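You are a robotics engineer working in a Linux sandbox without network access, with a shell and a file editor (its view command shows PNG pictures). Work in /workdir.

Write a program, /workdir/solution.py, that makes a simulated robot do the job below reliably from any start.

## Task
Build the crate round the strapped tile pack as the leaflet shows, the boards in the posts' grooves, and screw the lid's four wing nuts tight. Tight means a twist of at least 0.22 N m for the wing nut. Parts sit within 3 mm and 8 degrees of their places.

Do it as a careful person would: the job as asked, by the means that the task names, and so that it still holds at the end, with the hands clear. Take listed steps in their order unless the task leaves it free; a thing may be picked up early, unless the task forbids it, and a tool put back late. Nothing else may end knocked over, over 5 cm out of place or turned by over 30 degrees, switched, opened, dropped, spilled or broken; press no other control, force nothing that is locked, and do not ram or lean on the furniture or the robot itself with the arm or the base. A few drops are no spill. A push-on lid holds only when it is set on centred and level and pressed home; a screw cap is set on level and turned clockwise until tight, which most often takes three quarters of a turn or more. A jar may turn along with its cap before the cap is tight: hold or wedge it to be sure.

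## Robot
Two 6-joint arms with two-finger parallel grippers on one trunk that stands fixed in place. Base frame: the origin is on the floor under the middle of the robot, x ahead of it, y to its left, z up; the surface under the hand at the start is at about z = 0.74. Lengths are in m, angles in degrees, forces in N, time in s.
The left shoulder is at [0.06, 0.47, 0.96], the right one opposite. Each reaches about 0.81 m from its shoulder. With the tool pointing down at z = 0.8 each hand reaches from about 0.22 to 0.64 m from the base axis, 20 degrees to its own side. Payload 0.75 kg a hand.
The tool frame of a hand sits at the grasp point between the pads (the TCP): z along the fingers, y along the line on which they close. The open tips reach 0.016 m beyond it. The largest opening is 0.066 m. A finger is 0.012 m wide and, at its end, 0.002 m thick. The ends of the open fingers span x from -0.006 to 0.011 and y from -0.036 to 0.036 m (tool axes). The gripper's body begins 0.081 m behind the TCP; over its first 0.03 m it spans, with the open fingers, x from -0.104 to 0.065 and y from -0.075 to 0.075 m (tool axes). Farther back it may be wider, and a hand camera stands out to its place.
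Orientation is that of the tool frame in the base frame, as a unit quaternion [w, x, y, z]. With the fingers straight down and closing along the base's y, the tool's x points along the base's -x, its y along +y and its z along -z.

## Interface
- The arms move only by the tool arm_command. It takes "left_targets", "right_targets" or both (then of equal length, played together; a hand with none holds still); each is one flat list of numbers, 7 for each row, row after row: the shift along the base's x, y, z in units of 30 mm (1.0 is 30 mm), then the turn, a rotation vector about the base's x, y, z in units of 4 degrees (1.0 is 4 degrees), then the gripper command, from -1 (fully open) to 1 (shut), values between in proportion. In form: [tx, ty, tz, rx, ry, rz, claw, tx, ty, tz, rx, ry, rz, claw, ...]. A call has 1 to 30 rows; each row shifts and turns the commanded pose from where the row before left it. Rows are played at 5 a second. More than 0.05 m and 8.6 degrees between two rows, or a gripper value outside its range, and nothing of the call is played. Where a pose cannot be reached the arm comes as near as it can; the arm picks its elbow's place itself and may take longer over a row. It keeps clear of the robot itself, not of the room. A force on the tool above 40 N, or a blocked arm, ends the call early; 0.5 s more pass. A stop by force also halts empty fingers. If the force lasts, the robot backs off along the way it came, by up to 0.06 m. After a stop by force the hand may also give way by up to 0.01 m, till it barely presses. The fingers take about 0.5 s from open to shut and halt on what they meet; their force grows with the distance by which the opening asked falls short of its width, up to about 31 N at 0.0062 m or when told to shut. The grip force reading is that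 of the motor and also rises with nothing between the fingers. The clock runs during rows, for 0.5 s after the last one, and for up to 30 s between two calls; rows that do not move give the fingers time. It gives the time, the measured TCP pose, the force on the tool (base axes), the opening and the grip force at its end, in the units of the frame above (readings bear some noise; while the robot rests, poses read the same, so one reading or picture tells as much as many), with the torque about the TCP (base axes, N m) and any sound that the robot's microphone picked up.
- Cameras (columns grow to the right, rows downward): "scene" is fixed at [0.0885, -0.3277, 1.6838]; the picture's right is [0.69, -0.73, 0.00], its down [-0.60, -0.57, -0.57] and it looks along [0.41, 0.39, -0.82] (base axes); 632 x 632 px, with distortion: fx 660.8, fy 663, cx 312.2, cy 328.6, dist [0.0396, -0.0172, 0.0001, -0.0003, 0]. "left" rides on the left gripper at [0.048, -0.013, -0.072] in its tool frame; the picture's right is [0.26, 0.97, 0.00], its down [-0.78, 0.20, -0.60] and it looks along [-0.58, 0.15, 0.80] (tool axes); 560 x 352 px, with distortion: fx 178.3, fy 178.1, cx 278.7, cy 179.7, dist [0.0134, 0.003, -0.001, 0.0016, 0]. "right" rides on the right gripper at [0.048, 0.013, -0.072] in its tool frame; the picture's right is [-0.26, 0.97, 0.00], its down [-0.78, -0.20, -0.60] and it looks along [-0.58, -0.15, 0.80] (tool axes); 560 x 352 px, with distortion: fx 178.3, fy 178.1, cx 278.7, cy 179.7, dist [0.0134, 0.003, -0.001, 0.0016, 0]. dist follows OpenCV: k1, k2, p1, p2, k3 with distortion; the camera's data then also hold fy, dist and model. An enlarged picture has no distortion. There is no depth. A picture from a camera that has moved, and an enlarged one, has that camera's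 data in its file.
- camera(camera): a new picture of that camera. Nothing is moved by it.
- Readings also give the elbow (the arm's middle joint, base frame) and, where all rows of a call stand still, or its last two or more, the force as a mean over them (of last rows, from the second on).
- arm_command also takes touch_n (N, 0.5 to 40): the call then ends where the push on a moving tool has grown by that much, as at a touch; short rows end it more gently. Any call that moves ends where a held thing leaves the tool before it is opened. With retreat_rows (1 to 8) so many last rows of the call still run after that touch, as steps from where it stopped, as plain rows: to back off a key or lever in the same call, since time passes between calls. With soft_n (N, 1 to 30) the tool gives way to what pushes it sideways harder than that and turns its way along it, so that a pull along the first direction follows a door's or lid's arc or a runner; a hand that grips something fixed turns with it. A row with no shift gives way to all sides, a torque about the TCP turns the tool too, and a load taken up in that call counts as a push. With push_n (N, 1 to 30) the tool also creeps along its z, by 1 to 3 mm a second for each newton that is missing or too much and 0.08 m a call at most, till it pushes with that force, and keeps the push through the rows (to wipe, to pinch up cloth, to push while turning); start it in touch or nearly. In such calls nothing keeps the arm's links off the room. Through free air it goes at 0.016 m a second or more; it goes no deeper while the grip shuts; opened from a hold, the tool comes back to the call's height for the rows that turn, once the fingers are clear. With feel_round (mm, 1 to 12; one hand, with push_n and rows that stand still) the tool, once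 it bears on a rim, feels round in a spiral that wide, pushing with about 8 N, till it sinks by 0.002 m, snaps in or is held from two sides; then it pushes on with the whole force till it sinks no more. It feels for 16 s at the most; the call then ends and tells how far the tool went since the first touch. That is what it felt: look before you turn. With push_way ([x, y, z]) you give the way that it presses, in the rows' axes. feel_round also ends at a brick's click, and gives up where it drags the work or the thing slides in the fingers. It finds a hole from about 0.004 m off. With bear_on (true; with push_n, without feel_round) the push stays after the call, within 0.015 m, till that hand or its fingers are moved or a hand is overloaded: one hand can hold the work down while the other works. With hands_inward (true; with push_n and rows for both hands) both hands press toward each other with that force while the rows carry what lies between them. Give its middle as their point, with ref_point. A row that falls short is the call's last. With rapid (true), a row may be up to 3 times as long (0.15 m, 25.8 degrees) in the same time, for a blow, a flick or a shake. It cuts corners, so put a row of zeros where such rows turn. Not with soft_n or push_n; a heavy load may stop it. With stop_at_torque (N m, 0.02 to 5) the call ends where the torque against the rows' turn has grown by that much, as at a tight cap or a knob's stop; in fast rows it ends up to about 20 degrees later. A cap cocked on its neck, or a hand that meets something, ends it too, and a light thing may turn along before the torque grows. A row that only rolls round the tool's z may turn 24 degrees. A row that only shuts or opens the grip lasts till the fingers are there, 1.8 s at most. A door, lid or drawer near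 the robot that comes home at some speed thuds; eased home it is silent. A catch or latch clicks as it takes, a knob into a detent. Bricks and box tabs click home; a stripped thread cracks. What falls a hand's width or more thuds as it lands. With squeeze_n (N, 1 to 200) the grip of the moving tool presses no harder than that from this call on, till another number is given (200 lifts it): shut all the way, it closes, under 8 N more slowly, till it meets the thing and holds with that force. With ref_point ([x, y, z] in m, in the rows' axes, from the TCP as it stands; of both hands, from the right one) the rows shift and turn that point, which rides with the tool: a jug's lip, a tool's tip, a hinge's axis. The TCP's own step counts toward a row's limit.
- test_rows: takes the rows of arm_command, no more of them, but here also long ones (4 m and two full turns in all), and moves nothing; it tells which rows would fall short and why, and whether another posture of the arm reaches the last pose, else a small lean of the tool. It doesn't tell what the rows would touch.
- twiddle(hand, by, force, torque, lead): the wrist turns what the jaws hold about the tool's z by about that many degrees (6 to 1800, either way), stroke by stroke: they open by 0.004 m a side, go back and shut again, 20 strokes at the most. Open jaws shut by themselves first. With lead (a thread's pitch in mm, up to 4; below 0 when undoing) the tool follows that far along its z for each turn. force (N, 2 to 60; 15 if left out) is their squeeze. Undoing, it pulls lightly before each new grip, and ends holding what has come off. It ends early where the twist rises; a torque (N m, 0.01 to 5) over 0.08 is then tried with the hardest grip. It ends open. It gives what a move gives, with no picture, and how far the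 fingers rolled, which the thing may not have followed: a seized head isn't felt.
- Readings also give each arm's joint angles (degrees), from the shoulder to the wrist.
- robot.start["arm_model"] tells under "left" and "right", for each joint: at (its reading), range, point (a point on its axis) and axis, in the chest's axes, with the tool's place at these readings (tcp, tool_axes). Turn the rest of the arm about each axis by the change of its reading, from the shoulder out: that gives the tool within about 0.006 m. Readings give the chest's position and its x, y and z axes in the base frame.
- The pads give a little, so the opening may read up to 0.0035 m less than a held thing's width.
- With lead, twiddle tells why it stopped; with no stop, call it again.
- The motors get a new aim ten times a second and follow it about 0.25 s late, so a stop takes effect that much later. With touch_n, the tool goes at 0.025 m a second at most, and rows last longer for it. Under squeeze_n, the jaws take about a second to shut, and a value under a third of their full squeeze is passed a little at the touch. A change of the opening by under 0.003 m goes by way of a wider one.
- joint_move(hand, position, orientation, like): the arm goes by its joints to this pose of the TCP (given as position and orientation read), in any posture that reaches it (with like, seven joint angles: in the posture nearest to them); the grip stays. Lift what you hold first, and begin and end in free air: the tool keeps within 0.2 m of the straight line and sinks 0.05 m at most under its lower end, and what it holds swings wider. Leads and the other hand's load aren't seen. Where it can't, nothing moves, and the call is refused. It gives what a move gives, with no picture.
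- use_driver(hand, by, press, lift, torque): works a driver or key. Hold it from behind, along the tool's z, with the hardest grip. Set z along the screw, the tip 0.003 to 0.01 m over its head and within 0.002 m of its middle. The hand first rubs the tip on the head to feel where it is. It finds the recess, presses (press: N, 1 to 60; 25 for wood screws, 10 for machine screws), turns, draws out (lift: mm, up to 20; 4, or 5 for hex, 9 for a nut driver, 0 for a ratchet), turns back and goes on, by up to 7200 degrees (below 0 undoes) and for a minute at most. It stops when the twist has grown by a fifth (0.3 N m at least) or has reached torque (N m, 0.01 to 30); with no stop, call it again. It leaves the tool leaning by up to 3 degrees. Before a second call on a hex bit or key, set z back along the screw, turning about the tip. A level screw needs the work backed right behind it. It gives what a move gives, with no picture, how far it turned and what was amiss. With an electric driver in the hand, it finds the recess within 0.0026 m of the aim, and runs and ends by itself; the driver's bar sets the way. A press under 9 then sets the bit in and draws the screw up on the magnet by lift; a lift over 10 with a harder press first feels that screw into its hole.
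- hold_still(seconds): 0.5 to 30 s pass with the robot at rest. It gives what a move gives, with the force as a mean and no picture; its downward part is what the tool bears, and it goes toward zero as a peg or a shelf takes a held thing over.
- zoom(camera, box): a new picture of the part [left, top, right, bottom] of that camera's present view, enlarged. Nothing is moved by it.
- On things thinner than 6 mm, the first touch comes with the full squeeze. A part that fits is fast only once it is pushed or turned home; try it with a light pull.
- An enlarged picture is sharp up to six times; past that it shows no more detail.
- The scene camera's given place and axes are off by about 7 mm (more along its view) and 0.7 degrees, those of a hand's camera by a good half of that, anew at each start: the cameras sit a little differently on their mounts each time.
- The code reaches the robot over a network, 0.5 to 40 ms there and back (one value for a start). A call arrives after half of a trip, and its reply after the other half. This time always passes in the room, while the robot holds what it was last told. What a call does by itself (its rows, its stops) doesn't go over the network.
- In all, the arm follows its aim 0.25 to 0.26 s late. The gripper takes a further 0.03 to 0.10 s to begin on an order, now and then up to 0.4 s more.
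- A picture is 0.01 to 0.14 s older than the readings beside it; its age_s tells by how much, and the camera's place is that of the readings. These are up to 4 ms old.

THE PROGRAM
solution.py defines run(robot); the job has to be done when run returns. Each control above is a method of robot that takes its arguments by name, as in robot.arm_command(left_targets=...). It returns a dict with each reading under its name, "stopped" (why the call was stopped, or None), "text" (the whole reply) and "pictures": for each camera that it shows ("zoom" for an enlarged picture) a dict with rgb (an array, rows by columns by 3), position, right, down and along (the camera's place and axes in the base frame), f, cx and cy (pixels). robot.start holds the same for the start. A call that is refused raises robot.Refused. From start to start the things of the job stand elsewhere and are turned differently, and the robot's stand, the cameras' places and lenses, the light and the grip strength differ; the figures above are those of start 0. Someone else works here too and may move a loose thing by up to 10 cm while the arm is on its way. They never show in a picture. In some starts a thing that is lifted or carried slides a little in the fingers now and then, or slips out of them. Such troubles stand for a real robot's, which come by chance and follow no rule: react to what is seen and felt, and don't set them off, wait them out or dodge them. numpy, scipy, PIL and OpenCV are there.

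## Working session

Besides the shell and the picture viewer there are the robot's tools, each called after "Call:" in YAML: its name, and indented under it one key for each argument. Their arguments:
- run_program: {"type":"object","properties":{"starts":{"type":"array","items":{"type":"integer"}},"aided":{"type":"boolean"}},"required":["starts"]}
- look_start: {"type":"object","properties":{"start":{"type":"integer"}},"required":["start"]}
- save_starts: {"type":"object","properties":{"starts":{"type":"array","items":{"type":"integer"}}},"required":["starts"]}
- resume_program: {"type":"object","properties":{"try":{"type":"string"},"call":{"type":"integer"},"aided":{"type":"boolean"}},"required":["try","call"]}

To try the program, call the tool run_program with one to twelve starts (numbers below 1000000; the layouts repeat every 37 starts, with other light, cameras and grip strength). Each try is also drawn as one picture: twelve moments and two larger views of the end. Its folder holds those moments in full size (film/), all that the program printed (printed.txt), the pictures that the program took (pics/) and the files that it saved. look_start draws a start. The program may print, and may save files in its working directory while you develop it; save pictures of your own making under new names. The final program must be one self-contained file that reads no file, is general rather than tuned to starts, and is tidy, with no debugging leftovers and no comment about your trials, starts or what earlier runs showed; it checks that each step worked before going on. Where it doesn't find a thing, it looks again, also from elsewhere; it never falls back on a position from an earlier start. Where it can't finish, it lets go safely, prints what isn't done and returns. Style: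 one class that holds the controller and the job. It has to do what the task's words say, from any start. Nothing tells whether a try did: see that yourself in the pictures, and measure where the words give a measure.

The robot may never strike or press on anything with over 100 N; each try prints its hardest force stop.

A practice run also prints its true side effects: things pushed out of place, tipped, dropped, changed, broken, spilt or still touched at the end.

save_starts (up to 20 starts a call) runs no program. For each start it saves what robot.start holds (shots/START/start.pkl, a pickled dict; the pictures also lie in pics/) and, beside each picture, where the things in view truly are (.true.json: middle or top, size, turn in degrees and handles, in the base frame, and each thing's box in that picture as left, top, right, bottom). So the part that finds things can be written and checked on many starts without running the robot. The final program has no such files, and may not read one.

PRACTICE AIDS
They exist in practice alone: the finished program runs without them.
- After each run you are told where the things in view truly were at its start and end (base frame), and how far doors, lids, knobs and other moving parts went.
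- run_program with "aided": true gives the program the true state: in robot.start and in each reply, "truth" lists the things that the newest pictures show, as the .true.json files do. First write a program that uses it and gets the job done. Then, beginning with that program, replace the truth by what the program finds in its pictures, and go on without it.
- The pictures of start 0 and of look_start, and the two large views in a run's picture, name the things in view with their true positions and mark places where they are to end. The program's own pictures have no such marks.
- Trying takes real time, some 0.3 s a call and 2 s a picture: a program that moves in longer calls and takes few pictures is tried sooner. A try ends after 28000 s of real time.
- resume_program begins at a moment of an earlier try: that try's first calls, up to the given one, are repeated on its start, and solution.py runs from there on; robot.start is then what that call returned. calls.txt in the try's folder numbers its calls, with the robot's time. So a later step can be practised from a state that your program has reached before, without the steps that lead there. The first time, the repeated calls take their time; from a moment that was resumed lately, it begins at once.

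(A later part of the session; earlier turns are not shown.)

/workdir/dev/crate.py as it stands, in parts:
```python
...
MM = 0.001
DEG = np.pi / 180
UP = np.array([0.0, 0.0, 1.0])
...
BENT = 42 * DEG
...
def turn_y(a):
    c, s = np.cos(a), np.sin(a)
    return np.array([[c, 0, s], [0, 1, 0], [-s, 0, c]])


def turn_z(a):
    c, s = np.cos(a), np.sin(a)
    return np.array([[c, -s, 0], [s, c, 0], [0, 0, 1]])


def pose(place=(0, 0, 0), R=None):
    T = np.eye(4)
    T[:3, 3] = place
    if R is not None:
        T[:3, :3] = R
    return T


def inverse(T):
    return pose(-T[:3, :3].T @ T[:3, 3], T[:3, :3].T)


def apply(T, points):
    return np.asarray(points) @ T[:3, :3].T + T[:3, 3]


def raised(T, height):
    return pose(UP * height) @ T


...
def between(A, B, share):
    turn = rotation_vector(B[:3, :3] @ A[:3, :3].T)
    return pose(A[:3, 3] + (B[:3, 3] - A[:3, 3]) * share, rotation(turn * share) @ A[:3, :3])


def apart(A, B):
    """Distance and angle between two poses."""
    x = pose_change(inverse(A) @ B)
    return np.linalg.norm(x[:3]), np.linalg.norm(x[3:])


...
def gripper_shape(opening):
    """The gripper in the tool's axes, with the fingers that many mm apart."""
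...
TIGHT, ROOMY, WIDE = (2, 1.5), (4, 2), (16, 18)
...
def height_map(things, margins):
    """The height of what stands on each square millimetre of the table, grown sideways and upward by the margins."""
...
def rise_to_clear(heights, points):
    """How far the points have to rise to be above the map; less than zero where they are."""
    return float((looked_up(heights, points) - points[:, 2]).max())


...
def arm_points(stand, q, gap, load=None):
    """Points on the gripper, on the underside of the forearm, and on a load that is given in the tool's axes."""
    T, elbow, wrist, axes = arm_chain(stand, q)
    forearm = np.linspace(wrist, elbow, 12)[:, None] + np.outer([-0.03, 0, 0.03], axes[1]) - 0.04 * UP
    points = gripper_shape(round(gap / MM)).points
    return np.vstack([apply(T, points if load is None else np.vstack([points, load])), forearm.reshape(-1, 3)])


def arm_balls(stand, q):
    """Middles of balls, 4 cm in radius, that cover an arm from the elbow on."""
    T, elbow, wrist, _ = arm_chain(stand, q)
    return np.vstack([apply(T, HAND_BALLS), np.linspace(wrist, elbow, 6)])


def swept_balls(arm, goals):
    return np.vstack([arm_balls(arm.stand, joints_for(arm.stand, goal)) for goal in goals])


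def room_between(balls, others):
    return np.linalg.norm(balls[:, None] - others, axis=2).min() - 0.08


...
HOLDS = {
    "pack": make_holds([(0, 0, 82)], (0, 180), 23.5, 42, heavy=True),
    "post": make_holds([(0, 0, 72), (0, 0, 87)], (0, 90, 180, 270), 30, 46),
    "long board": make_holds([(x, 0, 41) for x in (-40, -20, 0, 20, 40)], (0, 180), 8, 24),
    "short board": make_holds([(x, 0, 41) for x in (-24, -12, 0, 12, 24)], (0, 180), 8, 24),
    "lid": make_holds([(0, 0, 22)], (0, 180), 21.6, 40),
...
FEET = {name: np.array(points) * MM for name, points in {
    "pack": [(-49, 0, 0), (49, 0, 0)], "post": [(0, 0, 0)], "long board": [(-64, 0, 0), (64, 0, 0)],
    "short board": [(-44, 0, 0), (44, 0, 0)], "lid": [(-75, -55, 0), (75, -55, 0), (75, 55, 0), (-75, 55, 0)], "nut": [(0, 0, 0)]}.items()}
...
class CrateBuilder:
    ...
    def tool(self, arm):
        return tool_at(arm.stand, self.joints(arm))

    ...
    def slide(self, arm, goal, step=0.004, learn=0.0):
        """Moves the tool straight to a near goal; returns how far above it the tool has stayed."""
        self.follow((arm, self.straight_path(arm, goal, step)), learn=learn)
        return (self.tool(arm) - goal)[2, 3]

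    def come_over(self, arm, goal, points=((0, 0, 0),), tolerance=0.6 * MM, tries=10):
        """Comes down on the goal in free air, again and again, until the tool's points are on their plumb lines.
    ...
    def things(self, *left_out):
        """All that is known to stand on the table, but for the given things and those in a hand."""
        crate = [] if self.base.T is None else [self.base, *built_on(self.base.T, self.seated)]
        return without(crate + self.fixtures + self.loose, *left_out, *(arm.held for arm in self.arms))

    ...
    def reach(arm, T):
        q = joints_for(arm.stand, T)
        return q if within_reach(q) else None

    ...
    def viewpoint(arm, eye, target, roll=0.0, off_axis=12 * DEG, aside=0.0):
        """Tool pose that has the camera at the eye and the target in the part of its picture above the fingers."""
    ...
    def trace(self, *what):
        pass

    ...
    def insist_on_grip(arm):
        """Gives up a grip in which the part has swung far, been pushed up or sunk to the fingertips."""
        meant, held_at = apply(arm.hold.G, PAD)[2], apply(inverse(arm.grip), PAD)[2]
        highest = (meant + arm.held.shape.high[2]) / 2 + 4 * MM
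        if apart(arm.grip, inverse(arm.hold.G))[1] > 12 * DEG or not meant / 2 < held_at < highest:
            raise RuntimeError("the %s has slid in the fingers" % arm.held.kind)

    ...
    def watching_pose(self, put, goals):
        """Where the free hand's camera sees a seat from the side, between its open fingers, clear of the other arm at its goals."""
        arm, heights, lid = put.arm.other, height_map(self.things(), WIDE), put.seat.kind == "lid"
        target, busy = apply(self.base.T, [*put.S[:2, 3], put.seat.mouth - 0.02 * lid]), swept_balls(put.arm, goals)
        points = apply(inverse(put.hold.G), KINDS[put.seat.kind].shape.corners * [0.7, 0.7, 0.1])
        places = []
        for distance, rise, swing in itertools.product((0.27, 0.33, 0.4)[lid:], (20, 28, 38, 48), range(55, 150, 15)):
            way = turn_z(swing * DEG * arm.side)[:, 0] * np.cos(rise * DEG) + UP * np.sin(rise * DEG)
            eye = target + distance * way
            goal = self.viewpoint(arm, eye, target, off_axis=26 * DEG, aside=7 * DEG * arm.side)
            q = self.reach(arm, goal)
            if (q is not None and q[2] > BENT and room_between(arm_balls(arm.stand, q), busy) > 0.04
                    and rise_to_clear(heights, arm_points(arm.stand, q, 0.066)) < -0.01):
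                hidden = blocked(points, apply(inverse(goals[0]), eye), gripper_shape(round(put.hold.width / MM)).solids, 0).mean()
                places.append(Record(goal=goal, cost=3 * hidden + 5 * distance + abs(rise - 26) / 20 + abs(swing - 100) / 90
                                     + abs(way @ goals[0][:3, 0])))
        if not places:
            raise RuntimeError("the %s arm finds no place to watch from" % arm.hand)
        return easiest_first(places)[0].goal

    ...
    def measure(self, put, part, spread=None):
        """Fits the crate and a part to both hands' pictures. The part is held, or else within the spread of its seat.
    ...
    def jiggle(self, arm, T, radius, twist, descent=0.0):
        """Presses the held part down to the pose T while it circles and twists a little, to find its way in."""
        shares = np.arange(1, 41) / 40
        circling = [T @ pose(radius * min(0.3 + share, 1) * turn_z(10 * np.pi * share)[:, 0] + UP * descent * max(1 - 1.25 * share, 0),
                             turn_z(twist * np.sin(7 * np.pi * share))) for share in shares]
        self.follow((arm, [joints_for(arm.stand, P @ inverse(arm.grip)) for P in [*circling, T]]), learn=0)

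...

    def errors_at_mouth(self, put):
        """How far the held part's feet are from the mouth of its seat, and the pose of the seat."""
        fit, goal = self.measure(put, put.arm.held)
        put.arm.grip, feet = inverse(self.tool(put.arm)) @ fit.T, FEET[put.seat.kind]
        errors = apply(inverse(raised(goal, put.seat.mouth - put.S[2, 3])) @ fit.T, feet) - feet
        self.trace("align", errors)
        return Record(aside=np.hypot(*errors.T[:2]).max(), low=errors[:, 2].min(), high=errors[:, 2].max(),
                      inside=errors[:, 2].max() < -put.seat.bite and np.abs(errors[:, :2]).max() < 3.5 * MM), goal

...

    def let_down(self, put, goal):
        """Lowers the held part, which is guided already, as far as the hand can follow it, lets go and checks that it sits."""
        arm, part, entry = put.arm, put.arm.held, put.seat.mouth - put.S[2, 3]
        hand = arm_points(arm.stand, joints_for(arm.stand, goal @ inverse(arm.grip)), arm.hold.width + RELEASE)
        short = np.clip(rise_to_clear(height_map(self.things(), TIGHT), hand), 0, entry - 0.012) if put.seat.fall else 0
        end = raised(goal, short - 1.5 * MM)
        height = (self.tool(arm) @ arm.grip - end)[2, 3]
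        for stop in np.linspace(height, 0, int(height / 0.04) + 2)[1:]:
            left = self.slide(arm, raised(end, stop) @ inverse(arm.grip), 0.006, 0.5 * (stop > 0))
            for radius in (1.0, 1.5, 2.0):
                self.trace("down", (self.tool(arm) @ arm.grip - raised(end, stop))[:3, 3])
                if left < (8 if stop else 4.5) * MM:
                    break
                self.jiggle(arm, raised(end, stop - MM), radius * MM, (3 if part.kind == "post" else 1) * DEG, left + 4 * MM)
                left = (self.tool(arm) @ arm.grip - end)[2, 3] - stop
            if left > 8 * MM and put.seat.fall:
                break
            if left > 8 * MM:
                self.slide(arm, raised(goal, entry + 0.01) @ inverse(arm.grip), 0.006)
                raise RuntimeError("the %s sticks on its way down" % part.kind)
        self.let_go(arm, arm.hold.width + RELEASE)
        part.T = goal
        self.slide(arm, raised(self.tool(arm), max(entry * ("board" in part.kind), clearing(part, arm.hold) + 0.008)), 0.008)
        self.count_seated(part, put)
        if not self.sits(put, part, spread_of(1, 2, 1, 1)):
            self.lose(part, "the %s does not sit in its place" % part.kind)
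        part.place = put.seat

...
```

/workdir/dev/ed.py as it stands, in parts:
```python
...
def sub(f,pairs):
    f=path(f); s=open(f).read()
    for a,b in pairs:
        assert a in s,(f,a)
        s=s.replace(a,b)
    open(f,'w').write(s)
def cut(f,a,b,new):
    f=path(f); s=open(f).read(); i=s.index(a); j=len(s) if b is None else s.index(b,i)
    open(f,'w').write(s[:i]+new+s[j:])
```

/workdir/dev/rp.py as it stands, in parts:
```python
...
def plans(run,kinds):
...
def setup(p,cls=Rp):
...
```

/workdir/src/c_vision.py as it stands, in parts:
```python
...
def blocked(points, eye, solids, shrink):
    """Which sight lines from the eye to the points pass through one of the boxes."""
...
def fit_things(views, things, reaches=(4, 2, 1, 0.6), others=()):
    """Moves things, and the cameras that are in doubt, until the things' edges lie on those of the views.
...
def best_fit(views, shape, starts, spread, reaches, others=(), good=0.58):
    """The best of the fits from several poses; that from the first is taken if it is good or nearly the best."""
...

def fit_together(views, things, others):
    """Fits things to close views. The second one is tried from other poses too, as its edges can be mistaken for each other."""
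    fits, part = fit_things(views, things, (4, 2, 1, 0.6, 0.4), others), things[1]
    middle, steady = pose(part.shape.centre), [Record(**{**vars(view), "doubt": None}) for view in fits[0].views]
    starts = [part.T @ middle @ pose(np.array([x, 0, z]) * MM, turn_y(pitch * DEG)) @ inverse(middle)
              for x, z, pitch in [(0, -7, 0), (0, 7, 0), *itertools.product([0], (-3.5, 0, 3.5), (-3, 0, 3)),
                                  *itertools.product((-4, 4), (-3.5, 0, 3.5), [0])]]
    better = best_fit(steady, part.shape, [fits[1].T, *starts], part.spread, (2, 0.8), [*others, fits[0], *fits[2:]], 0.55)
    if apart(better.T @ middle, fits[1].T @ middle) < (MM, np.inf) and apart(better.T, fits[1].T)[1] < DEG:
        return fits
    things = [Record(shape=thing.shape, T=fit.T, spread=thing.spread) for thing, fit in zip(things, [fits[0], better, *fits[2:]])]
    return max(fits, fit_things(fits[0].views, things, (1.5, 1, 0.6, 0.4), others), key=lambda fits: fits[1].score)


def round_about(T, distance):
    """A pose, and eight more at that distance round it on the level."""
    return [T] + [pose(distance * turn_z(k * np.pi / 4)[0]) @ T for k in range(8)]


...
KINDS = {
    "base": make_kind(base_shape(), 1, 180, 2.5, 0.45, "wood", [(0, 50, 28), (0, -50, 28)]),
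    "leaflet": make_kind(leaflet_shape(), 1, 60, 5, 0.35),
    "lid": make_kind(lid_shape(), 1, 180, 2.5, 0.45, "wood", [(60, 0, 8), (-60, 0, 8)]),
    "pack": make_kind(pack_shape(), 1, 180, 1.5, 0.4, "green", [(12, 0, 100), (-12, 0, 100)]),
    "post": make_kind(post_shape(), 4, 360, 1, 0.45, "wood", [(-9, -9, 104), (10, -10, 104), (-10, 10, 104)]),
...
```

```bash
cd /workdir/runs; for d in 04[1-8]_*; do if [ -f $d/log.txt ]; then echo "== $d: $(tail -1 $d/log.txt | cut -c1-30) $(grep -h 'Not done' $d/printed.txt | cut -c1-200)"; grep TROUBLE $d/log.txt | cut -c1-170 | head -4; fi; done
```

```text
== 041_start14: 1128 1201s lifted mine [ -2.   
== 042_start1: 1374 1660s seated 15 cpu 197 Not done: the wing nuts, because the crate is not to be seen.
964 1106s TROUBLE the nut does not go in ['<lambda>', 'fill_seat', 'enter']
1106 1262s TROUBLE the nut does not go in ['<lambda>', 'fill_seat', 'enter']
1249 1420s TROUBLE the nut does not go in ['<lambda>', 'fill_seat', 'enter']
1356 1605s TROUBLE the crate is not where it was ['<lambda>', 'fill_seat', 'screw_on', 'measure', 'lose']
== 042_start11: 874 1183s seated 15 cpu 163 Not done: the wing nuts, because the crate is not to be seen.
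815 1035s TROUBLE the crate is not where it was ['<lambda>', 'fill_seat', 'screw_on', 'measure', 'lose']
830 1070s TROUBLE the crate is not to be seen ['search', 'find_crate']
844 1105s TROUBLE the crate is not to be seen ['search', 'find_crate']
858 1139s TROUBLE the crate is not to be seen ['search', 'find_crate']
== 042_start14: 852 1154s seated 14 cpu 150 Not done: the wing nuts, because the crate is not to be seen.
785 1006s TROUBLE the crate is not where it was ['<lambda>', 'fill_seat', 'enter', 'measure', 'lose']
811 1061s TROUBLE the crate is not to be seen ['search', 'find_crate']
824 1088s TROUBLE the crate is not to be seen ['search', 'find_crate']
837 1116s TROUBLE the crate is not to be seen ['search', 'find_crate']
== 042_start15: 394 534s seated 4 cpu 51 Not done: the posts, the lower boards, the upper boards, the lid, the wing nuts, because the left arm was stopped on its way.
237 293s TROUBLE the left arm was stopped on its way ['<lambda>', 'fill_seat', 'approach', 'travel']
303 386s TROUBLE the left arm met something ['<lambda>', 'fill_seat', 'enter', 'come_over']
327 425s TROUBLE the left arm was stopped on its way ['<lambda>', 'fill_seat', 'approach', 'travel']
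351 463s TROUBLE the left arm was stopped on its way ['<lambda>', 'fill_seat', 'approach', 'travel']
== 042_start17: 472 652s seated 4 cpu 76 Not done: the posts, the lower boards, the upper boards, the lid, the wing nuts, because no free way for the right arm.
324 430s TROUBLE the left arm met something ['<lambda>', 'fill_seat', 'relay', 'set_down', 'come_over']
354 485s TROUBLE the left arm met something ['<lambda>', 'fill_seat', 'relay', 'set_down', 'come_over']
367 509s TROUBLE the post is not where it was ['empty_hands', 'set_down', 'refit', 'lose']
398 560s TROUBLE the post is not where it was ['<lambda>', 'fill_seat', 'relay', 'set_down', 'refit', 'lose']
== 042_start26: 1129 1495s seated 15 cpu 146 Not done: the wing nuts, because the crate is not to be seen.
401 479s TROUBLE the left arm was stopped on its way ['<lambda>', 'fill_seat', 'approach', 'travel']
405 484s TROUBLE the left arm was stopped on its way ['empty_hands', 'set_down', 'travel']
691 830s TROUBLE the short board is not where it was ['<lambda>', 'fill_seat', 'pick', 'grasp', 'refit', 'lose']
1073 1380s TROUBLE the nut does not get tight ['<lambda>', 'fill_seat', 'screw_on', 'tighten']
== 042_start3: 965 1312s seated 15 cpu 171 Not done: the wing nuts, because the crate is not to be seen.
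906 1163s TROUBLE the crate is not where it was ['<lambda>', 'fill_seat', 'screw_on', 'measure', 'lose']
921 1199s TROUBLE the crate is not to be seen ['search', 'find_crate']
935 1234s TROUBLE the crate is not to be seen ['search', 'find_crate']
949 1268s TROUBLE the crate is not to be seen ['search', 'find_crate']
== 042_start4: 978 1299s seated 14 cpu 141 Not done: the wing nuts, because there is no way to bring the nut into reach.
650 846s TROUBLE the right arm met something ['<lambda>', 'fill_seat', 'enter', 'come_over']
674 887s TROUBLE the right arm was stopped on its way ['<lambda>', 'fill_seat', 'approach', 'travel']
976 1262s TROUBLE there is no way to bring the nut into reach ['<lambda>', 'fill_seat', 'relay']
976 1262s TROUBLE there is no way to bring the nut into reach ['<lambda>', 'fill_seat', 'relay']
== 042_start7: 753 953s seated 10 cpu 99 Not done: the upper boards, the lid, the wing nuts, because it found no way there; nothing moved.
360 468s TROUBLE the right arm was stopped on its way ['<lambda>', 'fill_seat', 'approach', 'travel']
632 787s TROUBLE the crate is not where it was ['<lambda>', 'fill_seat', 'let_down', 'measure', 'lose']
711 900s TROUBLE the crate is not where it was ['<lambda>', 'fill_seat', 'enter', 'measure', 'lose']
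733 937s TROUBLE it found no way there; nothing moved ['search', 'find_crate', 'look_down', 'travel', 'renew_aim', 'g', 'call', '_answer']
== 042_start9: 1213 1481s seated 12 cpu 159 Not done: the upper boards, the lid, the wing nuts, because not all parts are to be seen: long board.
590 730s TROUBLE the crate is not where it was ['<lambda>', 'fill_seat', 'enter', 'measure', 'lose']
620 775s TROUBLE the crate is not where it was ['<lambda>', 'fill_seat', 'enter', 'measure', 'lose']
713 889s TROUBLE the long board is not where it was ['<lambda>', 'fill_seat', 'pick', 'grasp', 'refit', 'lose']
840 1039s TROUBLE not all parts are to be seen: long board ['search', 'survey']
== 043_start1: 906 1493s seated 7 cpu 88 Not done: the wing nuts, because the nut does not get tight.
210 277s TROUBLE the post sticks on its way down ['<lambda>', 'fill_seat', 'let_down']
528 766s TROUBLE the nut is not down on the lid ['<lambda>', 'fill_seat', 'tighten']
632 949s TROUBLE the nut does not get tight ['<lambda>', 'fill_seat', 'tighten', 'run_down']
722 1127s TROUBLE the nut does not get tight ['<lambda>', 'fill_seat', 'tighten', 'run_down']
== 043_start11: 754 1077s seated 8 cpu 122 Not done: the wing nuts, because the nut has slid in the fingers.
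666 972s TROUBLE the nut has slid in the fingers ['<lambda>', 'fill_seat', 'within_grasp', 'relay', 'pick', 'insist_on_grip']
687 997s TROUBLE the nut has slid in the fingers ['<lambda>', 'fill_seat', 'within_grasp', 'relay', 'pick', 'insist_on_grip']
706 1019s TROUBLE the nut has slid in the fingers ['<lambda>', 'fill_seat', 'within_grasp', 'relay', 'pick', 'insist_on_grip']
724 1039s TROUBLE the nut has slid in the fingers ['<lambda>', 'fill_seat', 'within_grasp', 'relay', 'pick', 'insist_on_grip']
== 043_start13: 933 1350s seated 8 cpu 120 Not done: the wing nuts, because the nut is not down on the lid.
442 622s TROUBLE the lid is not where it was ['<lambda>', 'fill_seat', 'pick', 'grasp', 'refit', 'lose']
707 1017s TROUBLE the crate is not where it was ['<lambda>', 'fill_seat', 'tighten', 'sits', 'measure', 'lose']
860 1253s TROUBLE the nut is not down on the lid ['<lambda>', 'fill_seat', 'tighten']
881 1275s TROUBLE the crate is not where it was ['<lambda>', 'fill_seat', 'tighten', 'sits', 'measure', 'lose']
== 043_start26: 641 875s seated 7 cpu 107 Not done: the wing nuts, because there is no room to put the nut down.
640 874s TROUBLE the nut has slid in the fingers ['<lambda>', 'fill_seat', 'enter', 'insist_on_grip']
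641 875s TROUBLE there is no room to put the nut down ['empty_hands']
641 875s TROUBLE there is no room to put the nut down ['empty_hands']
641 875s TROUBLE there is no room to put the nut down ['empty_hands']
== 044_start18: 1279 1852s seated 18 cpu 140 
== 044_start19: 1310 1884s seated 18 cpu 136 
== 044_start21: 1386 1870s seated 16 cpu 186 Not done: the wing nuts, because there is no room to put the nut down.
638 810s TROUBLE the short board has slid in the fingers ['<lambda>', 'fill_seat', 'enter', 'insist_on_grip']
1100 1482s TROUBLE the nut has slid in the fingers ['<lambda>', 'fill_seat', 'enter', 'insist_on_grip']
1244 1676s TROUBLE the nut does not go in ['<lambda>', 'fill_seat', 'enter']
1385 1869s TROUBLE the nut does not go in ['<lambda>', 'fill_seat', 'enter']
== 044_start22: 1203 1718s seated 17 cpu 138 Not done: the wing nuts, because the left arm has met something.
1142 1622s TROUBLE the nut does not get tight ['<lambda>', 'fill_seat', 'tighten', 'run_down']
1150 1633s TROUBLE the crate is not where it was ['<lambda>', 'fill_seat', 'tighten', 'measure', 'lose']
1172 1676s TROUBLE the left arm has met something ['<lambda>', 'fill_seat', 'tighten', 'run_down', 'set_spanner', 'come_over']
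1186 1692s TROUBLE the left arm has met something ['<lambda>', 'fill_seat', 'tighten', 'run_down', 'set_spanner', 'come_over']
== 044_start23: 990 1350s seated 14 cpu 151 Not done: the wing nuts, because the nut is not where it was.
887 1203s TROUBLE no free way for the left arm ['<lambda>', 'fill_seat', 'approach', 'travel']
964 1311s TROUBLE the nut is not where it was ['<lambda>', 'fill_seat', 'within_grasp', 'relay', 'pick', 'grasp', 'refit', 'lose']
969 1318s TROUBLE the nut is not where it was ['<lambda>', 'fill_seat', 'within_grasp', 'relay', 'pick', 'grasp', 'refit', 'lose']
978 1329s TROUBLE the nut is not where it was ['<lambda>', 'fill_seat', 'within_grasp', 'relay', 'pick', 'grasp', 'refit', 'lose']
== 044_start24: 1456 2125s seated 18 cpu 140 
315 412s TROUBLE the post has slid in the fingers ['<lambda>', 'fill_seat', 'enter', 'insist_on_grip']
868 1158s TROUBLE the lid has slipped out of the fingers ['<lambda>', 'fill_seat', 'enter', 'errors_at_mouth', 'measure', 'check_grip', 'load', 'lose']
902 1204s TROUBLE the lid is not where it was ['<lambda>', 'fill_seat', 'pick', 'grasp', 'refit', 'lose']
== 044_start27: 1241 1786s seated 18 cpu 138 
663 823s TROUBLE the long board has slid in the fingers ['<lambda>', 'fill_seat', 'enter', 'insist_on_grip']
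703 883s TROUBLE the long board has slid in the fingers ['<lambda>', 'fill_seat', 'enter', 'insist_on_grip']
1113 1568s TROUBLE the nut is not where it was ['<lambda>', 'fill_seat', 'within_grasp', 'relay', 'pick', 'grasp', 'refit', 'lose']
== 044_start28: 1292 1930s seated 18 cpu 142 
204 272s TROUBLE the pack has slid in the fingers ['<lambda>', 'fill_seat', 'enter', 'insist_on_grip']
211 292s TROUBLE the pack has slipped out of the fingers ['empty_hands', 'set_down', 'check_grip', 'load', 'lose']
== 045_start21: 998 1449s seated 15 cpu 165 Not done: the wing nuts, because the crate is not to be seen.
942 1318s TROUBLE the nut does not get tight ['<lambda>', 'fill_seat', 'tighten', 'run_down']
954 1341s TROUBLE the crate is not where it was ['<lambda>', 'fill_seat', 'tighten', 'measure', 'lose']
968 1376s TROUBLE the crate is not to be seen ['find_crate']
982 1408s TROUBLE the crate is not to be seen ['find_crate']
== 045_start22: 1264 1867s seated 18 cpu 125 
701 888s TROUBLE the lid is not where it was ['<lambda>', 'fill_seat', 'pick', 'grasp', 'refit', 'lose']
== 045_start23: 1049 1364s seated 10 cpu 126 Not done: the upper boards, the lid, the wing nuts, because not all parts are to be seen: short board.
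499 657s TROUBLE the left arm was stopped on its way ['<lambda>', 'fill_seat', 'approach', 'attend', 'travel']
505 664s TROUBLE the left arm was stopped on its way ['empty_hands', 'set_down', 'travel']
642 842s TROUBLE the right arm has met something ['<lambda>', 'fill_seat', 'within_grasp', 'relay', 'pick', 'grasp', 'come_over']
649 853s TROUBLE the right arm has met something ['<lambda>', 'fill_seat', 'within_grasp', 'relay', 'pick', 'grasp', 'come_over']
== 045_start31: 1410 2107s seated 18 cpu 151 
1178 1725s TROUBLE the crate is not where it was ['<lambda>', 'fill_seat', 'tighten', 'sits', 'measure', 'lose']
== 047_start0: 1435 2217s seated 18 cpu 138 
1275 1919s TROUBLE the crate is not where it was ['<lambda>', 'fill_seat', 'tighten', 'sits', 'measure', 'lose']
== 047_start10: 1666 2262s seated 16 cpu 294 Not done: the wing nuts, because not all parts are to be seen: nut.
1212 1721s TROUBLE the nut has not taken the thread ['<lambda>', 'fill_seat', 'start_nut']
1218 1742s TROUBLE the nut has slipped out of the fingers ['empty_hands', 'set_down', 'check_grip', 'load', 'lose']
1370 1926s TROUBLE not all parts are to be seen: nut ['search', 'survey']
1520 2101s TROUBLE not all parts are to be seen: nut ['search', 'survey']
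== 047_start16: 1577 2614s seated 18 cpu 144 
1356 2105s TROUBLE the nut is not down on the lid ['<lambda>', 'fill_seat', 'tighten']
1521 2515s TROUBLE the nut does not get tight ['<lambda>', 'fill_seat', 'tighten', 'run_down']
1535 2536s TROUBLE the crate is not where it was ['<lambda>', 'fill_seat', 'tighten', 'measure', 'lose']
== 047_start2: 1107 1679s seated 16 cpu 160 Not done: the wing nuts, because the crate is not to be seen.
1033 1444s TROUBLE the crate is not where it was ['<lambda>', 'fill_seat', 'tighten', 'sits', 'measure', 'lose']
1052 1502s TROUBLE the crate is not to be seen ['find_crate']
1070 1558s TROUBLE the crate is not to be seen ['find_crate']
1088 1615s TROUBLE the crate is not to be seen ['find_crate']
== 047_start21: 989 1430s seated 15 cpu 158 Not done: the wing nuts, because the crate is not to be seen.
224 318s TROUBLE the pack has slipped out of the fingers ['<lambda>', 'fill_seat', 'enter', 'errors_at_mouth', 'measure', 'check_grip', 'load', 'lose']
806 1045s TROUBLE the nut is not where it was ['<lambda>', 'fill_seat', 'pick', 'grasp', 'refit', 'lose']
933 1259s TROUBLE the crate is not where it was ['<lambda>', 'fill_seat', 'tighten', 'sits', 'measure', 'lose']
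952 1314s TROUBLE the crate is not to be seen ['find_crate']
== 047_start23: 1347 2036s seated 15 cpu 234 Not done: the wing nuts, because the crate is not to be seen.
1282 1840s TROUBLE the nut does not get tight ['<lambda>', 'fill_seat', 'tighten', 'run_down']
1292 1851s TROUBLE the crate is not where it was ['<lambda>', 'fill_seat', 'tighten', 'measure', 'lose']
1310 1910s TROUBLE the crate is not to be seen ['find_crate']
1328 1969s TROUBLE the crate is not to be seen ['find_crate']
== 047_start33: 897 1235s seated 14 cpu 124 Not done: the wing nuts, because the right arm has met something.
806 1101s TROUBLE the lid has slid in the fingers ['<lambda>', 'fill_seat', 'enter', 'insist_on_grip']
862 1171s TROUBLE the right arm has met something ['<lambda>', 'fill_seat', 'pick', 'grasp', 'come_over']
870 1184s TROUBLE the right arm has met something ['<lambda>', 'fill_seat', 'pick', 'grasp', 'come_over']
878 1197s TROUBLE the right arm has met something ['<lambda>', 'fill_seat', 'pick', 'grasp', 'come_over']
== 047_start34: 1349 2121s seated 15 cpu 190 Not done: the wing nuts, because the crate is not to be seen.
1169 1597s TROUBLE the nut is not down on the lid ['<lambda>', 'fill_seat', 'tighten']
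1302 1988s TROUBLE the nut does not get tight ['<lambda>', 'fill_seat', 'tighten', 'run_down']
1312 2006s TROUBLE the crate is not where it was ['<lambda>', 'fill_seat', 'tighten', 'measure', 'lose']
1330 2061s TROUBLE the crate is not to be seen ['find_crate']
== 047_start35: 1512 2244s seated 18 cpu 159 
== 047_start36: 1649 2573s seated 18 cpu 149 
848 1176s TROUBLE the long board is not where it was ['<lambda>', 'fill_seat', 'pick', 'grasp', 'refit', 'lose']
== 047_start5: 1003 1462s seated 8 cpu 160 Not done: the lower boards, the upper boards, the lid, the wing nuts, because the long board sticks on its way down.
218 305s TROUBLE the left arm was stopped on its way ['<lambda>', 'fill_seat', 'approach', 'attend', 'travel']
228 321s TROUBLE the left arm was stopped on its way ['empty_hands', 'set_down', 'travel']
643 858s TROUBLE the long board sticks on its way down ['<lambda>', 'fill_seat', 'let_down']
734 993s TROUBLE the long board has slid in the fingers ['<lambda>', 'fill_seat', 'enter', 'insist_on_grip']
== 047_start8: 1132 1600s seated 16 cpu 127 Not done: the wing nuts, because the left arm was stopped on its way.
1076 1525s TROUBLE the nut has not taken the thread ['<lambda>', 'fill_seat', 'start_nut']
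1084 1541s TROUBLE the left arm was stopped on its way ['empty_hands', 'set_down', 'travel']
1090 1548s TROUBLE the left arm was stopped on its way ['empty_hands', 'set_down', 'travel']
1096 1556s TROUBLE the left arm was stopped on its way ['empty_hands', 'set_down', 'travel']
== 048_start45: 1246 1604s seated 8 cpu 163 Not done: the lower boards, the upper boards, the lid, the wing nuts, because not all parts are to be seen: long board.
292 367s TROUBLE the post has slid in the fingers ['<lambda>', 'fill_seat', 'enter', 'insist_on_grip']
728 1002s TROUBLE the long board does not sit in its place ['<lambda>', 'fill_seat', 'let_down', 'lose']
857 1155s TROUBLE not all parts are to be seen: long board ['search', 'survey']
987 1304s TROUBLE not all parts are to be seen: long board ['search', 'survey']
== 048_start70: 1458 2096s seated 18 cpu 131 
758 1047s TROUBLE the lid has slipped out of the fingers ['<lambda>', 'fill_seat', 'pick', 'check_grip', 'load', 'lose']
== 048_start71: 1532 2094s seated 18 cpu 140 
1324 1818s TROUBLE the nut has slid in the fingers ['<lambda>', 'fill_seat', 'enter', 'insist_on_grip']
```

```bash
cd /workdir/dev; cat ed.py | head -30; cat whole.py verify.py mk.py; cat > t_w.py <<'E'
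from rp import *
for run,n in (('048_start45',575),('047_start23',406),('047_start34',451),('047_start34',760),('047_start8',491),('044_start27',621),('047_start10',621),('047_start5',654)):
    p=[p for p in plans('../runs/'+run,HOLDS) if p.n==n][0]
    c,put,k=setup(p)
    T=c.base.T@put.S@inverse(put.arm.grip)
    goals=[raised(T,put.seat.mouth-put.S[2,3]+put.seat.hover),T]
    arm, heights, lid = put.arm.other, height_map(c.things(), WIDE), False
    target, busy = apply(c.base.T, [*put.S[:2, 3], put.seat.mouth]), swept_balls(put.arm, goals)
    points = apply(inverse(put.hold.G), KINDS[put.seat.kind].shape.corners * [0.7, 0.7, 0.1])
    out=[]
    for distance, rise, swing in itertools.product((0.27, 0.33, 0.4), (20, 28, 38, 48), range(10, 181, 15)):
        way = turn_z(swing * DEG * arm.side)[:, 0] * np.cos(rise * DEG) + UP * np.sin(rise * DEG)
        eye = target + distance * way
        goal = c.viewpoint(arm, eye, target, off_axis=26 * DEG, aside=7 * DEG * arm.side)
        q = c.reach(arm, goal)
        if (q is not None and q[2] > BENT and room_between(arm_balls(arm.stand, q), busy) > 0.04 and rise_to_clear(heights, arm_points(arm.stand, q, 0.066)) < -0.01):
            hidden = blocked(points, apply(inverse(goals[0]), eye), gripper_shape(round(put.hold.width / MM)).solids, 0).mean()
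            out.append((3*hidden+5*distance+abs(rise-26)/20+abs(swing-100)/90,abs(way@goals[0][:3,0]),distance,rise,swing,hidden))
    print(run,n,p.kind,p.sc[:4])
    for w in (1,2,3):
        print('   ',w,np.round(min([o for o in out if 50<o[4]<150],key=lambda o:o[0]+w*o[1]),2),np.round(min(out,key=lambda o:o[0]+w*o[1]),2))
E
OMP_NUM_THREADS=1 python3 t_w.py
```

```text
def path(f): return f if '.' in f else '/workdir/src/%s.py'%f
def sub(f,pairs):
    f=path(f); s=open(f).read()
    for a,b in pairs:
        assert a in s,(f,a)
        s=s.replace(a,b)
    open(f,'w').write(s)
def cut(f,a,b,new):
    f=path(f); s=open(f).read(); i=s.index(a); j=len(s) if b is None else s.index(b,i)
    open(f,'w').write(s[:i]+new+s[j:])
import sys; sys.path.insert(0,'/workdir/dev')
from devc import *
def run(robot):
    c=begin(robot); t=time.process_time()
    try: c.build()
    finally:
        dump(c); c.say('seated',len(c.seated),'cpu %.0f'%(time.process_time()-t),loud=True)
import sys; sys.path.insert(0,'/workdir/dev')
from devc import *
class Ver(Dev):
    nuts=[]
    def tighten(c,nut):
        if not any(n is nut for n in Ver.nuts): Ver.nuts.append(nut)
        return super().tighten(nut)
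    def stand_clear(c):
        todo,Ver.nuts=Ver.nuts,[]
        for nut in todo[:2]:
            put,arm=nut.put,nut.put.arm; c.say('VERIFY')
            arm.claw=claw_for(put.hold.opening)
            c.attend(put,*(raised(c.over_nut(nut),h) for h in (0.035,0)))
            c.measure(put,nut.part,spread_of(1,3,0.5,12)); c.pull_tight(nut)
            c.set_gap(arm,put.hold.opening); c.slide(arm,raised(c.tool(arm),0.035),0.008); c.sits(put,nut.part,spread_of(1,3,0.5,12))
        super().stand_clear()
def run(robot):
    c=begin(robot,Ver); t=time.process_time(); Ver.nuts=[]
    try: c.build()
    finally:
        dump(c); c.say('seated',len(c.seated),'cpu %.0f'%(time.process_time()-t),loud=True)
"""mk.py [runfile]: solution.py = crate.py + logging subclass + run, in one file"""
import re,sys,subprocess
subprocess.run(['sh','/workdir/src/build.sh'])
def body(f): return ''.join(l for l in open('/workdir/dev/'+f) if not re.match(r'from (crate|aid|exp|devc) import|import sys; sys.path',l))
crate=open('/workdir/dev/crate.py').read()
crate=crate[:crate.index('def run(robot):')]
open('/workdir/solution.py','w').write(crate+body('aid.py')+body('exp.py')+body('devc.py')+body(sys.argv[1] if len(sys.argv)>1 else 'whole.py'))
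048_start45 575 long board [0.31, 0.31, 0.26, 0.31]
    1 [  1.45   0.83   0.27  28.   100.     0.  ] [  1.45   0.83   0.27  28.   100.     0.  ]
    2 [ 1.78  0.57  0.27 28.   70.    0.  ] [ 1.78  0.57  0.27 28.   70.    0.  ]
    3 [ 1.78  0.57  0.27 28.   70.    0.  ] [ 1.78  0.57  0.27 28.   70.    0.  ]
047_start23 406 short board [0.42, 0.37, 0.34, 0.32]
    1 [  1.45   0.78   0.27  28.   100.     0.  ] [  1.45   0.78   0.27  28.   100.     0.  ]
    2 [  1.95   0.44   0.27  28.   145.     0.  ] [  1.95   0.44   0.27  28.   145.     0.  ]
    3 [  1.95   0.44   0.27  28.   145.     0.  ] [  2.32   0.28   0.27  20.   160.     0.  ]
047_start34 451 short board [0.35, 0.49, 0.5, 0.51]
    1 [  1.45   0.85   0.27  28.   100.     0.  ] [  1.45   0.85   0.27  28.   100.     0.  ]
    2 [  1.95   0.42   0.27  28.   145.     0.  ] [  2.48   0.02   0.27  20.   175.     0.  ]
    3 [  1.95   0.42   0.27  28.   145.     0.  ] [  2.48   0.02   0.27  20.   175.     0.  ]
047_start34 760 long board [0.3, 0.37, 0.58]
    1 [  1.45   0.05   0.27  28.   100.     0.  ] [  1.45   0.05   0.27  28.   100.     0.  ]
    2 [  1.45   0.05   0.27  28.   100.     0.  ] [  1.45   0.05   0.27  28.   100.     0.  ]
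    3 [  1.45   0.05   0.27  28.   100.     0.  ] [  1.45   0.05   0.27  28.   100.     0.  ]
047_start8 491 long board [0.34, 0.49, 0.48, 0.47]
    1 [  1.45   0.85   0.27  28.   100.     0.  ] [  1.45   0.85   0.27  28.   100.     0.  ]
    2 [ 1.78  0.63  0.27 28.   70.    0.  ] [ 1.78  0.63  0.27 28.   70.    0.  ]
    3 [ 1.78  0.63  0.27 28.   70.    0.  ] [ 1.78  0.63  0.27 28.   70.    0.  ]
044_start27 621 long board [0.37, 0.13, 0.29]
    1 [  1.65   0.01   0.27  20.   100.     0.  ] [  1.65   0.01   0.27  20.   100.     0.  ]
    2 [  1.65   0.01   0.27  20.   100.     0.  ] [  1.65   0.01   0.27  20.   100.     0.  ]
    3 [  1.65   0.01   0.27  20.   100.     0.  ] [  1.65   0.01   0.27  20.   100.     0.  ]
047_start10 621 short board [0.45, 0.47, 0.48, 0.49]
    1 [  1.65   0.12   0.27  20.   100.     0.  ] [  1.65   0.12   0.27  20.   100.     0.  ]
    2 [  1.75   0.06   0.33  28.   100.     0.  ] [  1.75   0.06   0.33  28.   100.     0.  ]
    3 [  1.75   0.06   0.33  28.   100.     0.  ] [  1.75   0.06   0.33  28.   100.     0.  ]
047_start5 654 long board [0.54, 0.55, 0.55, 0.54]
    1 [  1.45   0.97   0.27  28.   100.     0.  ] [  1.45   0.97   0.27  28.   100.     0.  ]
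    2 [  1.95   0.62   0.27  28.   145.     0.  ] [  2.48   0.17   0.27  20.   175.     0.  ]
    3 [  1.95   0.62   0.27  28.   145.     0.  ] [  2.48   0.17   0.27  20.   175.     0.  ]
```

```bash
cd /workdir/dev; python3 - <<'E'
from ed import *
cut('c_vision','def fit_together','def round_about','''def fit_together(views, things, others):
    """Fits things to close views. The second one is tried from other poses too, as its edges can be mistaken for each other."""
    fits, part = fit_things(views, things, (4, 2, 1, 0.6, 0.4), others), things[1]
    middle, steady = pose(part.shape.centre), [Record(**{**vars(view), "doubt": None}) for view in fits[0].views]
    changes = [(0, -7, 0), (0, 7, 0), *itertools.product([0], (-3.5, 0, 3.5), (-3, 0, 3)), *itertools.product((-4, 4), (-3.5, 0, 3.5), [0])]
    starts = [part.T @ middle @ pose(np.array([x, 0, z]) * MM, turn_y(pitch * DEG)) @ inverse(middle) for x, z, pitch in changes]
    better = best_fit(steady, part.shape, [fits[1].T, *starts], part.spread, (2, 0.8), [*others, fits[0], *fits[2:]], 0.5)
    distance, angle = apart(better.T @ middle, fits[1].T @ middle)
    if distance < MM and angle < DEG:
        return fits
    things = [Record(shape=thing.shape, T=fit.T, spread=thing.spread) for thing, fit in zip(things, [fits[0], better, *fits[2:]])]
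    return max(fits, fit_things(fits[0].views, things, (1.5, 1, 0.6, 0.4), others), key=lambda fits: fits[1].score)


''')
sub('g_handle',[('''                places.append(Record(goal=goal, cost=3 * hidden + 5 * distance + abs(rise - 26) / 20 + abs(swing - 100) / 90
                                     + abs(way @ goals[0][:3, 0])))''','''                endways = abs(way @ goals[0][:3, 0]) * (2.5 if "board" in put.seat.kind else 1)
                places.append(Record(goal=goal, cost=3 * hidden + endways + 5 * distance + abs(rise - 26) / 20 + abs(swing - 100) / 90))''')])
cut('g_handle','    def errors_at_mouth','    def let_down','''    def errors_at_mouth(self, put, lean):
        """How far the held part's feet are from the mouth of its seat, and the pose of the seat, shifted lengthwise by the lean."""
        fit, goal = self.measure(put, put.arm.held)
        put.arm.grip, feet, goal = inverse(self.tool(put.arm)) @ fit.T, FEET[put.seat.kind], goal @ pose([lean, 0, 0])
        errors = apply(inverse(raised(goal, put.seat.mouth - put.S[2, 3])) @ fit.T, feet) - feet
        self.trace("align", errors)
        sunk = errors[:, 2] < -put.seat.bite
        return Record(aside=np.hypot(*errors.T[:2]).max(), low=errors[:, 2].min(), high=errors[:, 2].max(),
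                      sunk_end=np.sign(feet[sunk, 0].sum()) * (len(feet) == 2),
                      inside=sunk.all() and np.abs(errors[:, :2]).max() < 3.5 * MM), goal

    def enter(self, put):
        """Lines the held part up with its seat and lets it down until it is guided; returns the pose of the seat.

        Where only one end of a part has gone in, the next try is aimed a little toward that end.
        """
        arm, entry, presses, target, lean = put.arm, put.seat.mouth - put.S[2, 3], 0, None, 0.0
        for attempt in range(18):
            errors, goal = self.errors_at_mouth(put, lean)
            if errors.inside:
                return goal
            if errors.low < MM:
                self.slide(arm, raised(self.tool(arm), 0.008 - errors.low), 0.004)
                lean = np.clip(lean + 0.6 * MM * errors.sunk_end, -1.8 * MM, 1.8 * MM)
            self.insist_on_grip(arm)
            if not (MM < errors.low and errors.high < 8 * MM and errors.aside < put.seat.play * (1 + attempt / 8)):
                seen = raised(goal, entry + 0.005) @ inverse(arm.grip)
                target = between(target, seen, 0.6) if attempt > 1 and target is not None and errors.aside < 3 * MM else seen
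                self.come_over(arm, target, apply(arm.grip, FEET[put.seat.kind]), 0.55 * put.seat.play, 7)
                continue
            if presses:
                self.jiggle(arm, raised(goal, entry - 0.006), (1.2 + 0.3 * presses) * MM, (0.4 + 0.2 * presses) * DEG, 0.008)
            else:
                self.slide(arm, raised(goal, entry - 0.006) @ inverse(arm.grip), 0.003)
            presses, target = presses + 1, None
        raise RuntimeError("the %s does not go in" % put.seat.kind)

''')
E
grep -n "down\|seated" ../runs/047_start5/log.txt | sed -n 1,60p | cut -c1-120
```

```text
107:228 321s TROUBLE the left arm was stopped on its way ['empty_hands', 'set_down', 'travel']
133:273 374s down [ 0.4 -0.5  1.7]
135:279 378s seated [-0.  -0.2 -0.1][-0.2  0.1  0.3] 0.64
157:310 416s down [-0.1 -0.3 -0.2]
158:311 419s down [ 0.1  0.3 -0.4]
159:312 421s down [-0.3  0.5  2.1]
161:318 424s seated [-0.1  0.1 -0. ][ 0.1 -0.  -0.3] 0.62
181:346 454s down [ 0.2 -0.3 -0.3]
182:347 456s down [ 0.2 -0.3 -0.5]
183:348 458s down [ 0.2 -0.1  2.2]
185:354 462s seated [-0.7  0.2  0.1][ 0.   0.1 -0.4] 0.62
206:385 503s down [ 0.7 -0.1  1.1]
207:386 505s down [ 1.1 -0.4  0. ]
208:387 507s down [ 0.2 -0.3  0.5]
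209:388 509s down [ 0.2 -0.6  1.9]
211:394 512s seated [-0.6 -0.5 -0. ][-0.1  0.  -0.1] 0.66
244:445 587s down [ 0.4 -0.5  1.4]
245:446 590s down [ 0.6 -0.6  0.9]
246:447 592s down [0.4 0.  1.2]
248:453 595s seated [-0.1  0.1  0.2][-0.1  0.   0.1] 0.56
269:484 631s down [ 0.9  0.1 -0.4]
270:485 632s down [-0.3  0.1 -0.6]
272:491 637s seated [-0.2 -2.2  0.2][-2.6 -0.1 -0.1] 0.47
297:529 688s down [-0.5  0.1  0.6]
298:530 690s down [-0.2  0.  -3.9]
300:536 694s seated [-0.2  0.6 -0.2][0.4 0.2 0.4] 0.44
322:568 740s down [-0.5 -1.6  0.5]
323:569 742s down [-0.3  0.2 -0.5]
324:570 744s down [ 0.6 -1.1  2.5]
326:576 748s seated [-0.3 -0.4 -0.5][-0.   0.  -0.2] 0.41
363:634 822s down [-0.3 -1.4  0.7]
364:635 824s down [-0.6 -1.1  0.4]
365:636 826s down [ 2.9 -3.3 19.4]
366:638 835s down [ 4.3 -4.5 19.2]
367:640 845s down [ 4.8 -4.1 18.7]
368:643 858s TROUBLE the long board sticks on its way down ['<lambda>', 'fill_seat', 'let_down']
457:795 1095s down [-0.2 -1.  -1.1]
458:796 1097s down [-0.2 -0.9  1.1]
459:797 1098s down [ 1.2 -1.2 10.4]
460:799 1108s down [ 2.7 -2.  10.6]
461:801 1117s down [ 3.6 -3.  10.4]
462:804 1131s TROUBLE the long board sticks on its way down ['<lambda>', 'fill_seat', 'let_down']
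531:913 1275s down [ 0.3 -0.8  0.6]
532:914 1277s down [-0.2 -0.7  0.7]
533:915 1279s down [ 3.6 -4.8 23.9]
534:917 1288s down [ 6.1 -5.2 23.5]
535:919 1298s down [ 6.3 -5.6 22.9]
536:922 1311s TROUBLE the long board sticks on its way down ['<lambda>', 'fill_seat', 'let_down']
569:977 1382s down [ 0.1 -1.1  0.1]
570:978 1384s down [-0.1 -0.9  1. ]
571:979 1386s down [ 3.1 -4.1 17.7]
572:981 1396s down [ 4.7 -4.2 17. ]
573:983 1405s down [ 6.2 -3.5 17. ]
574:986 1418s TROUBLE the long board sticks on its way down ['<lambda>', 'fill_seat', 'let_down']
579:1003 1462s seated 8 cpu 160
```

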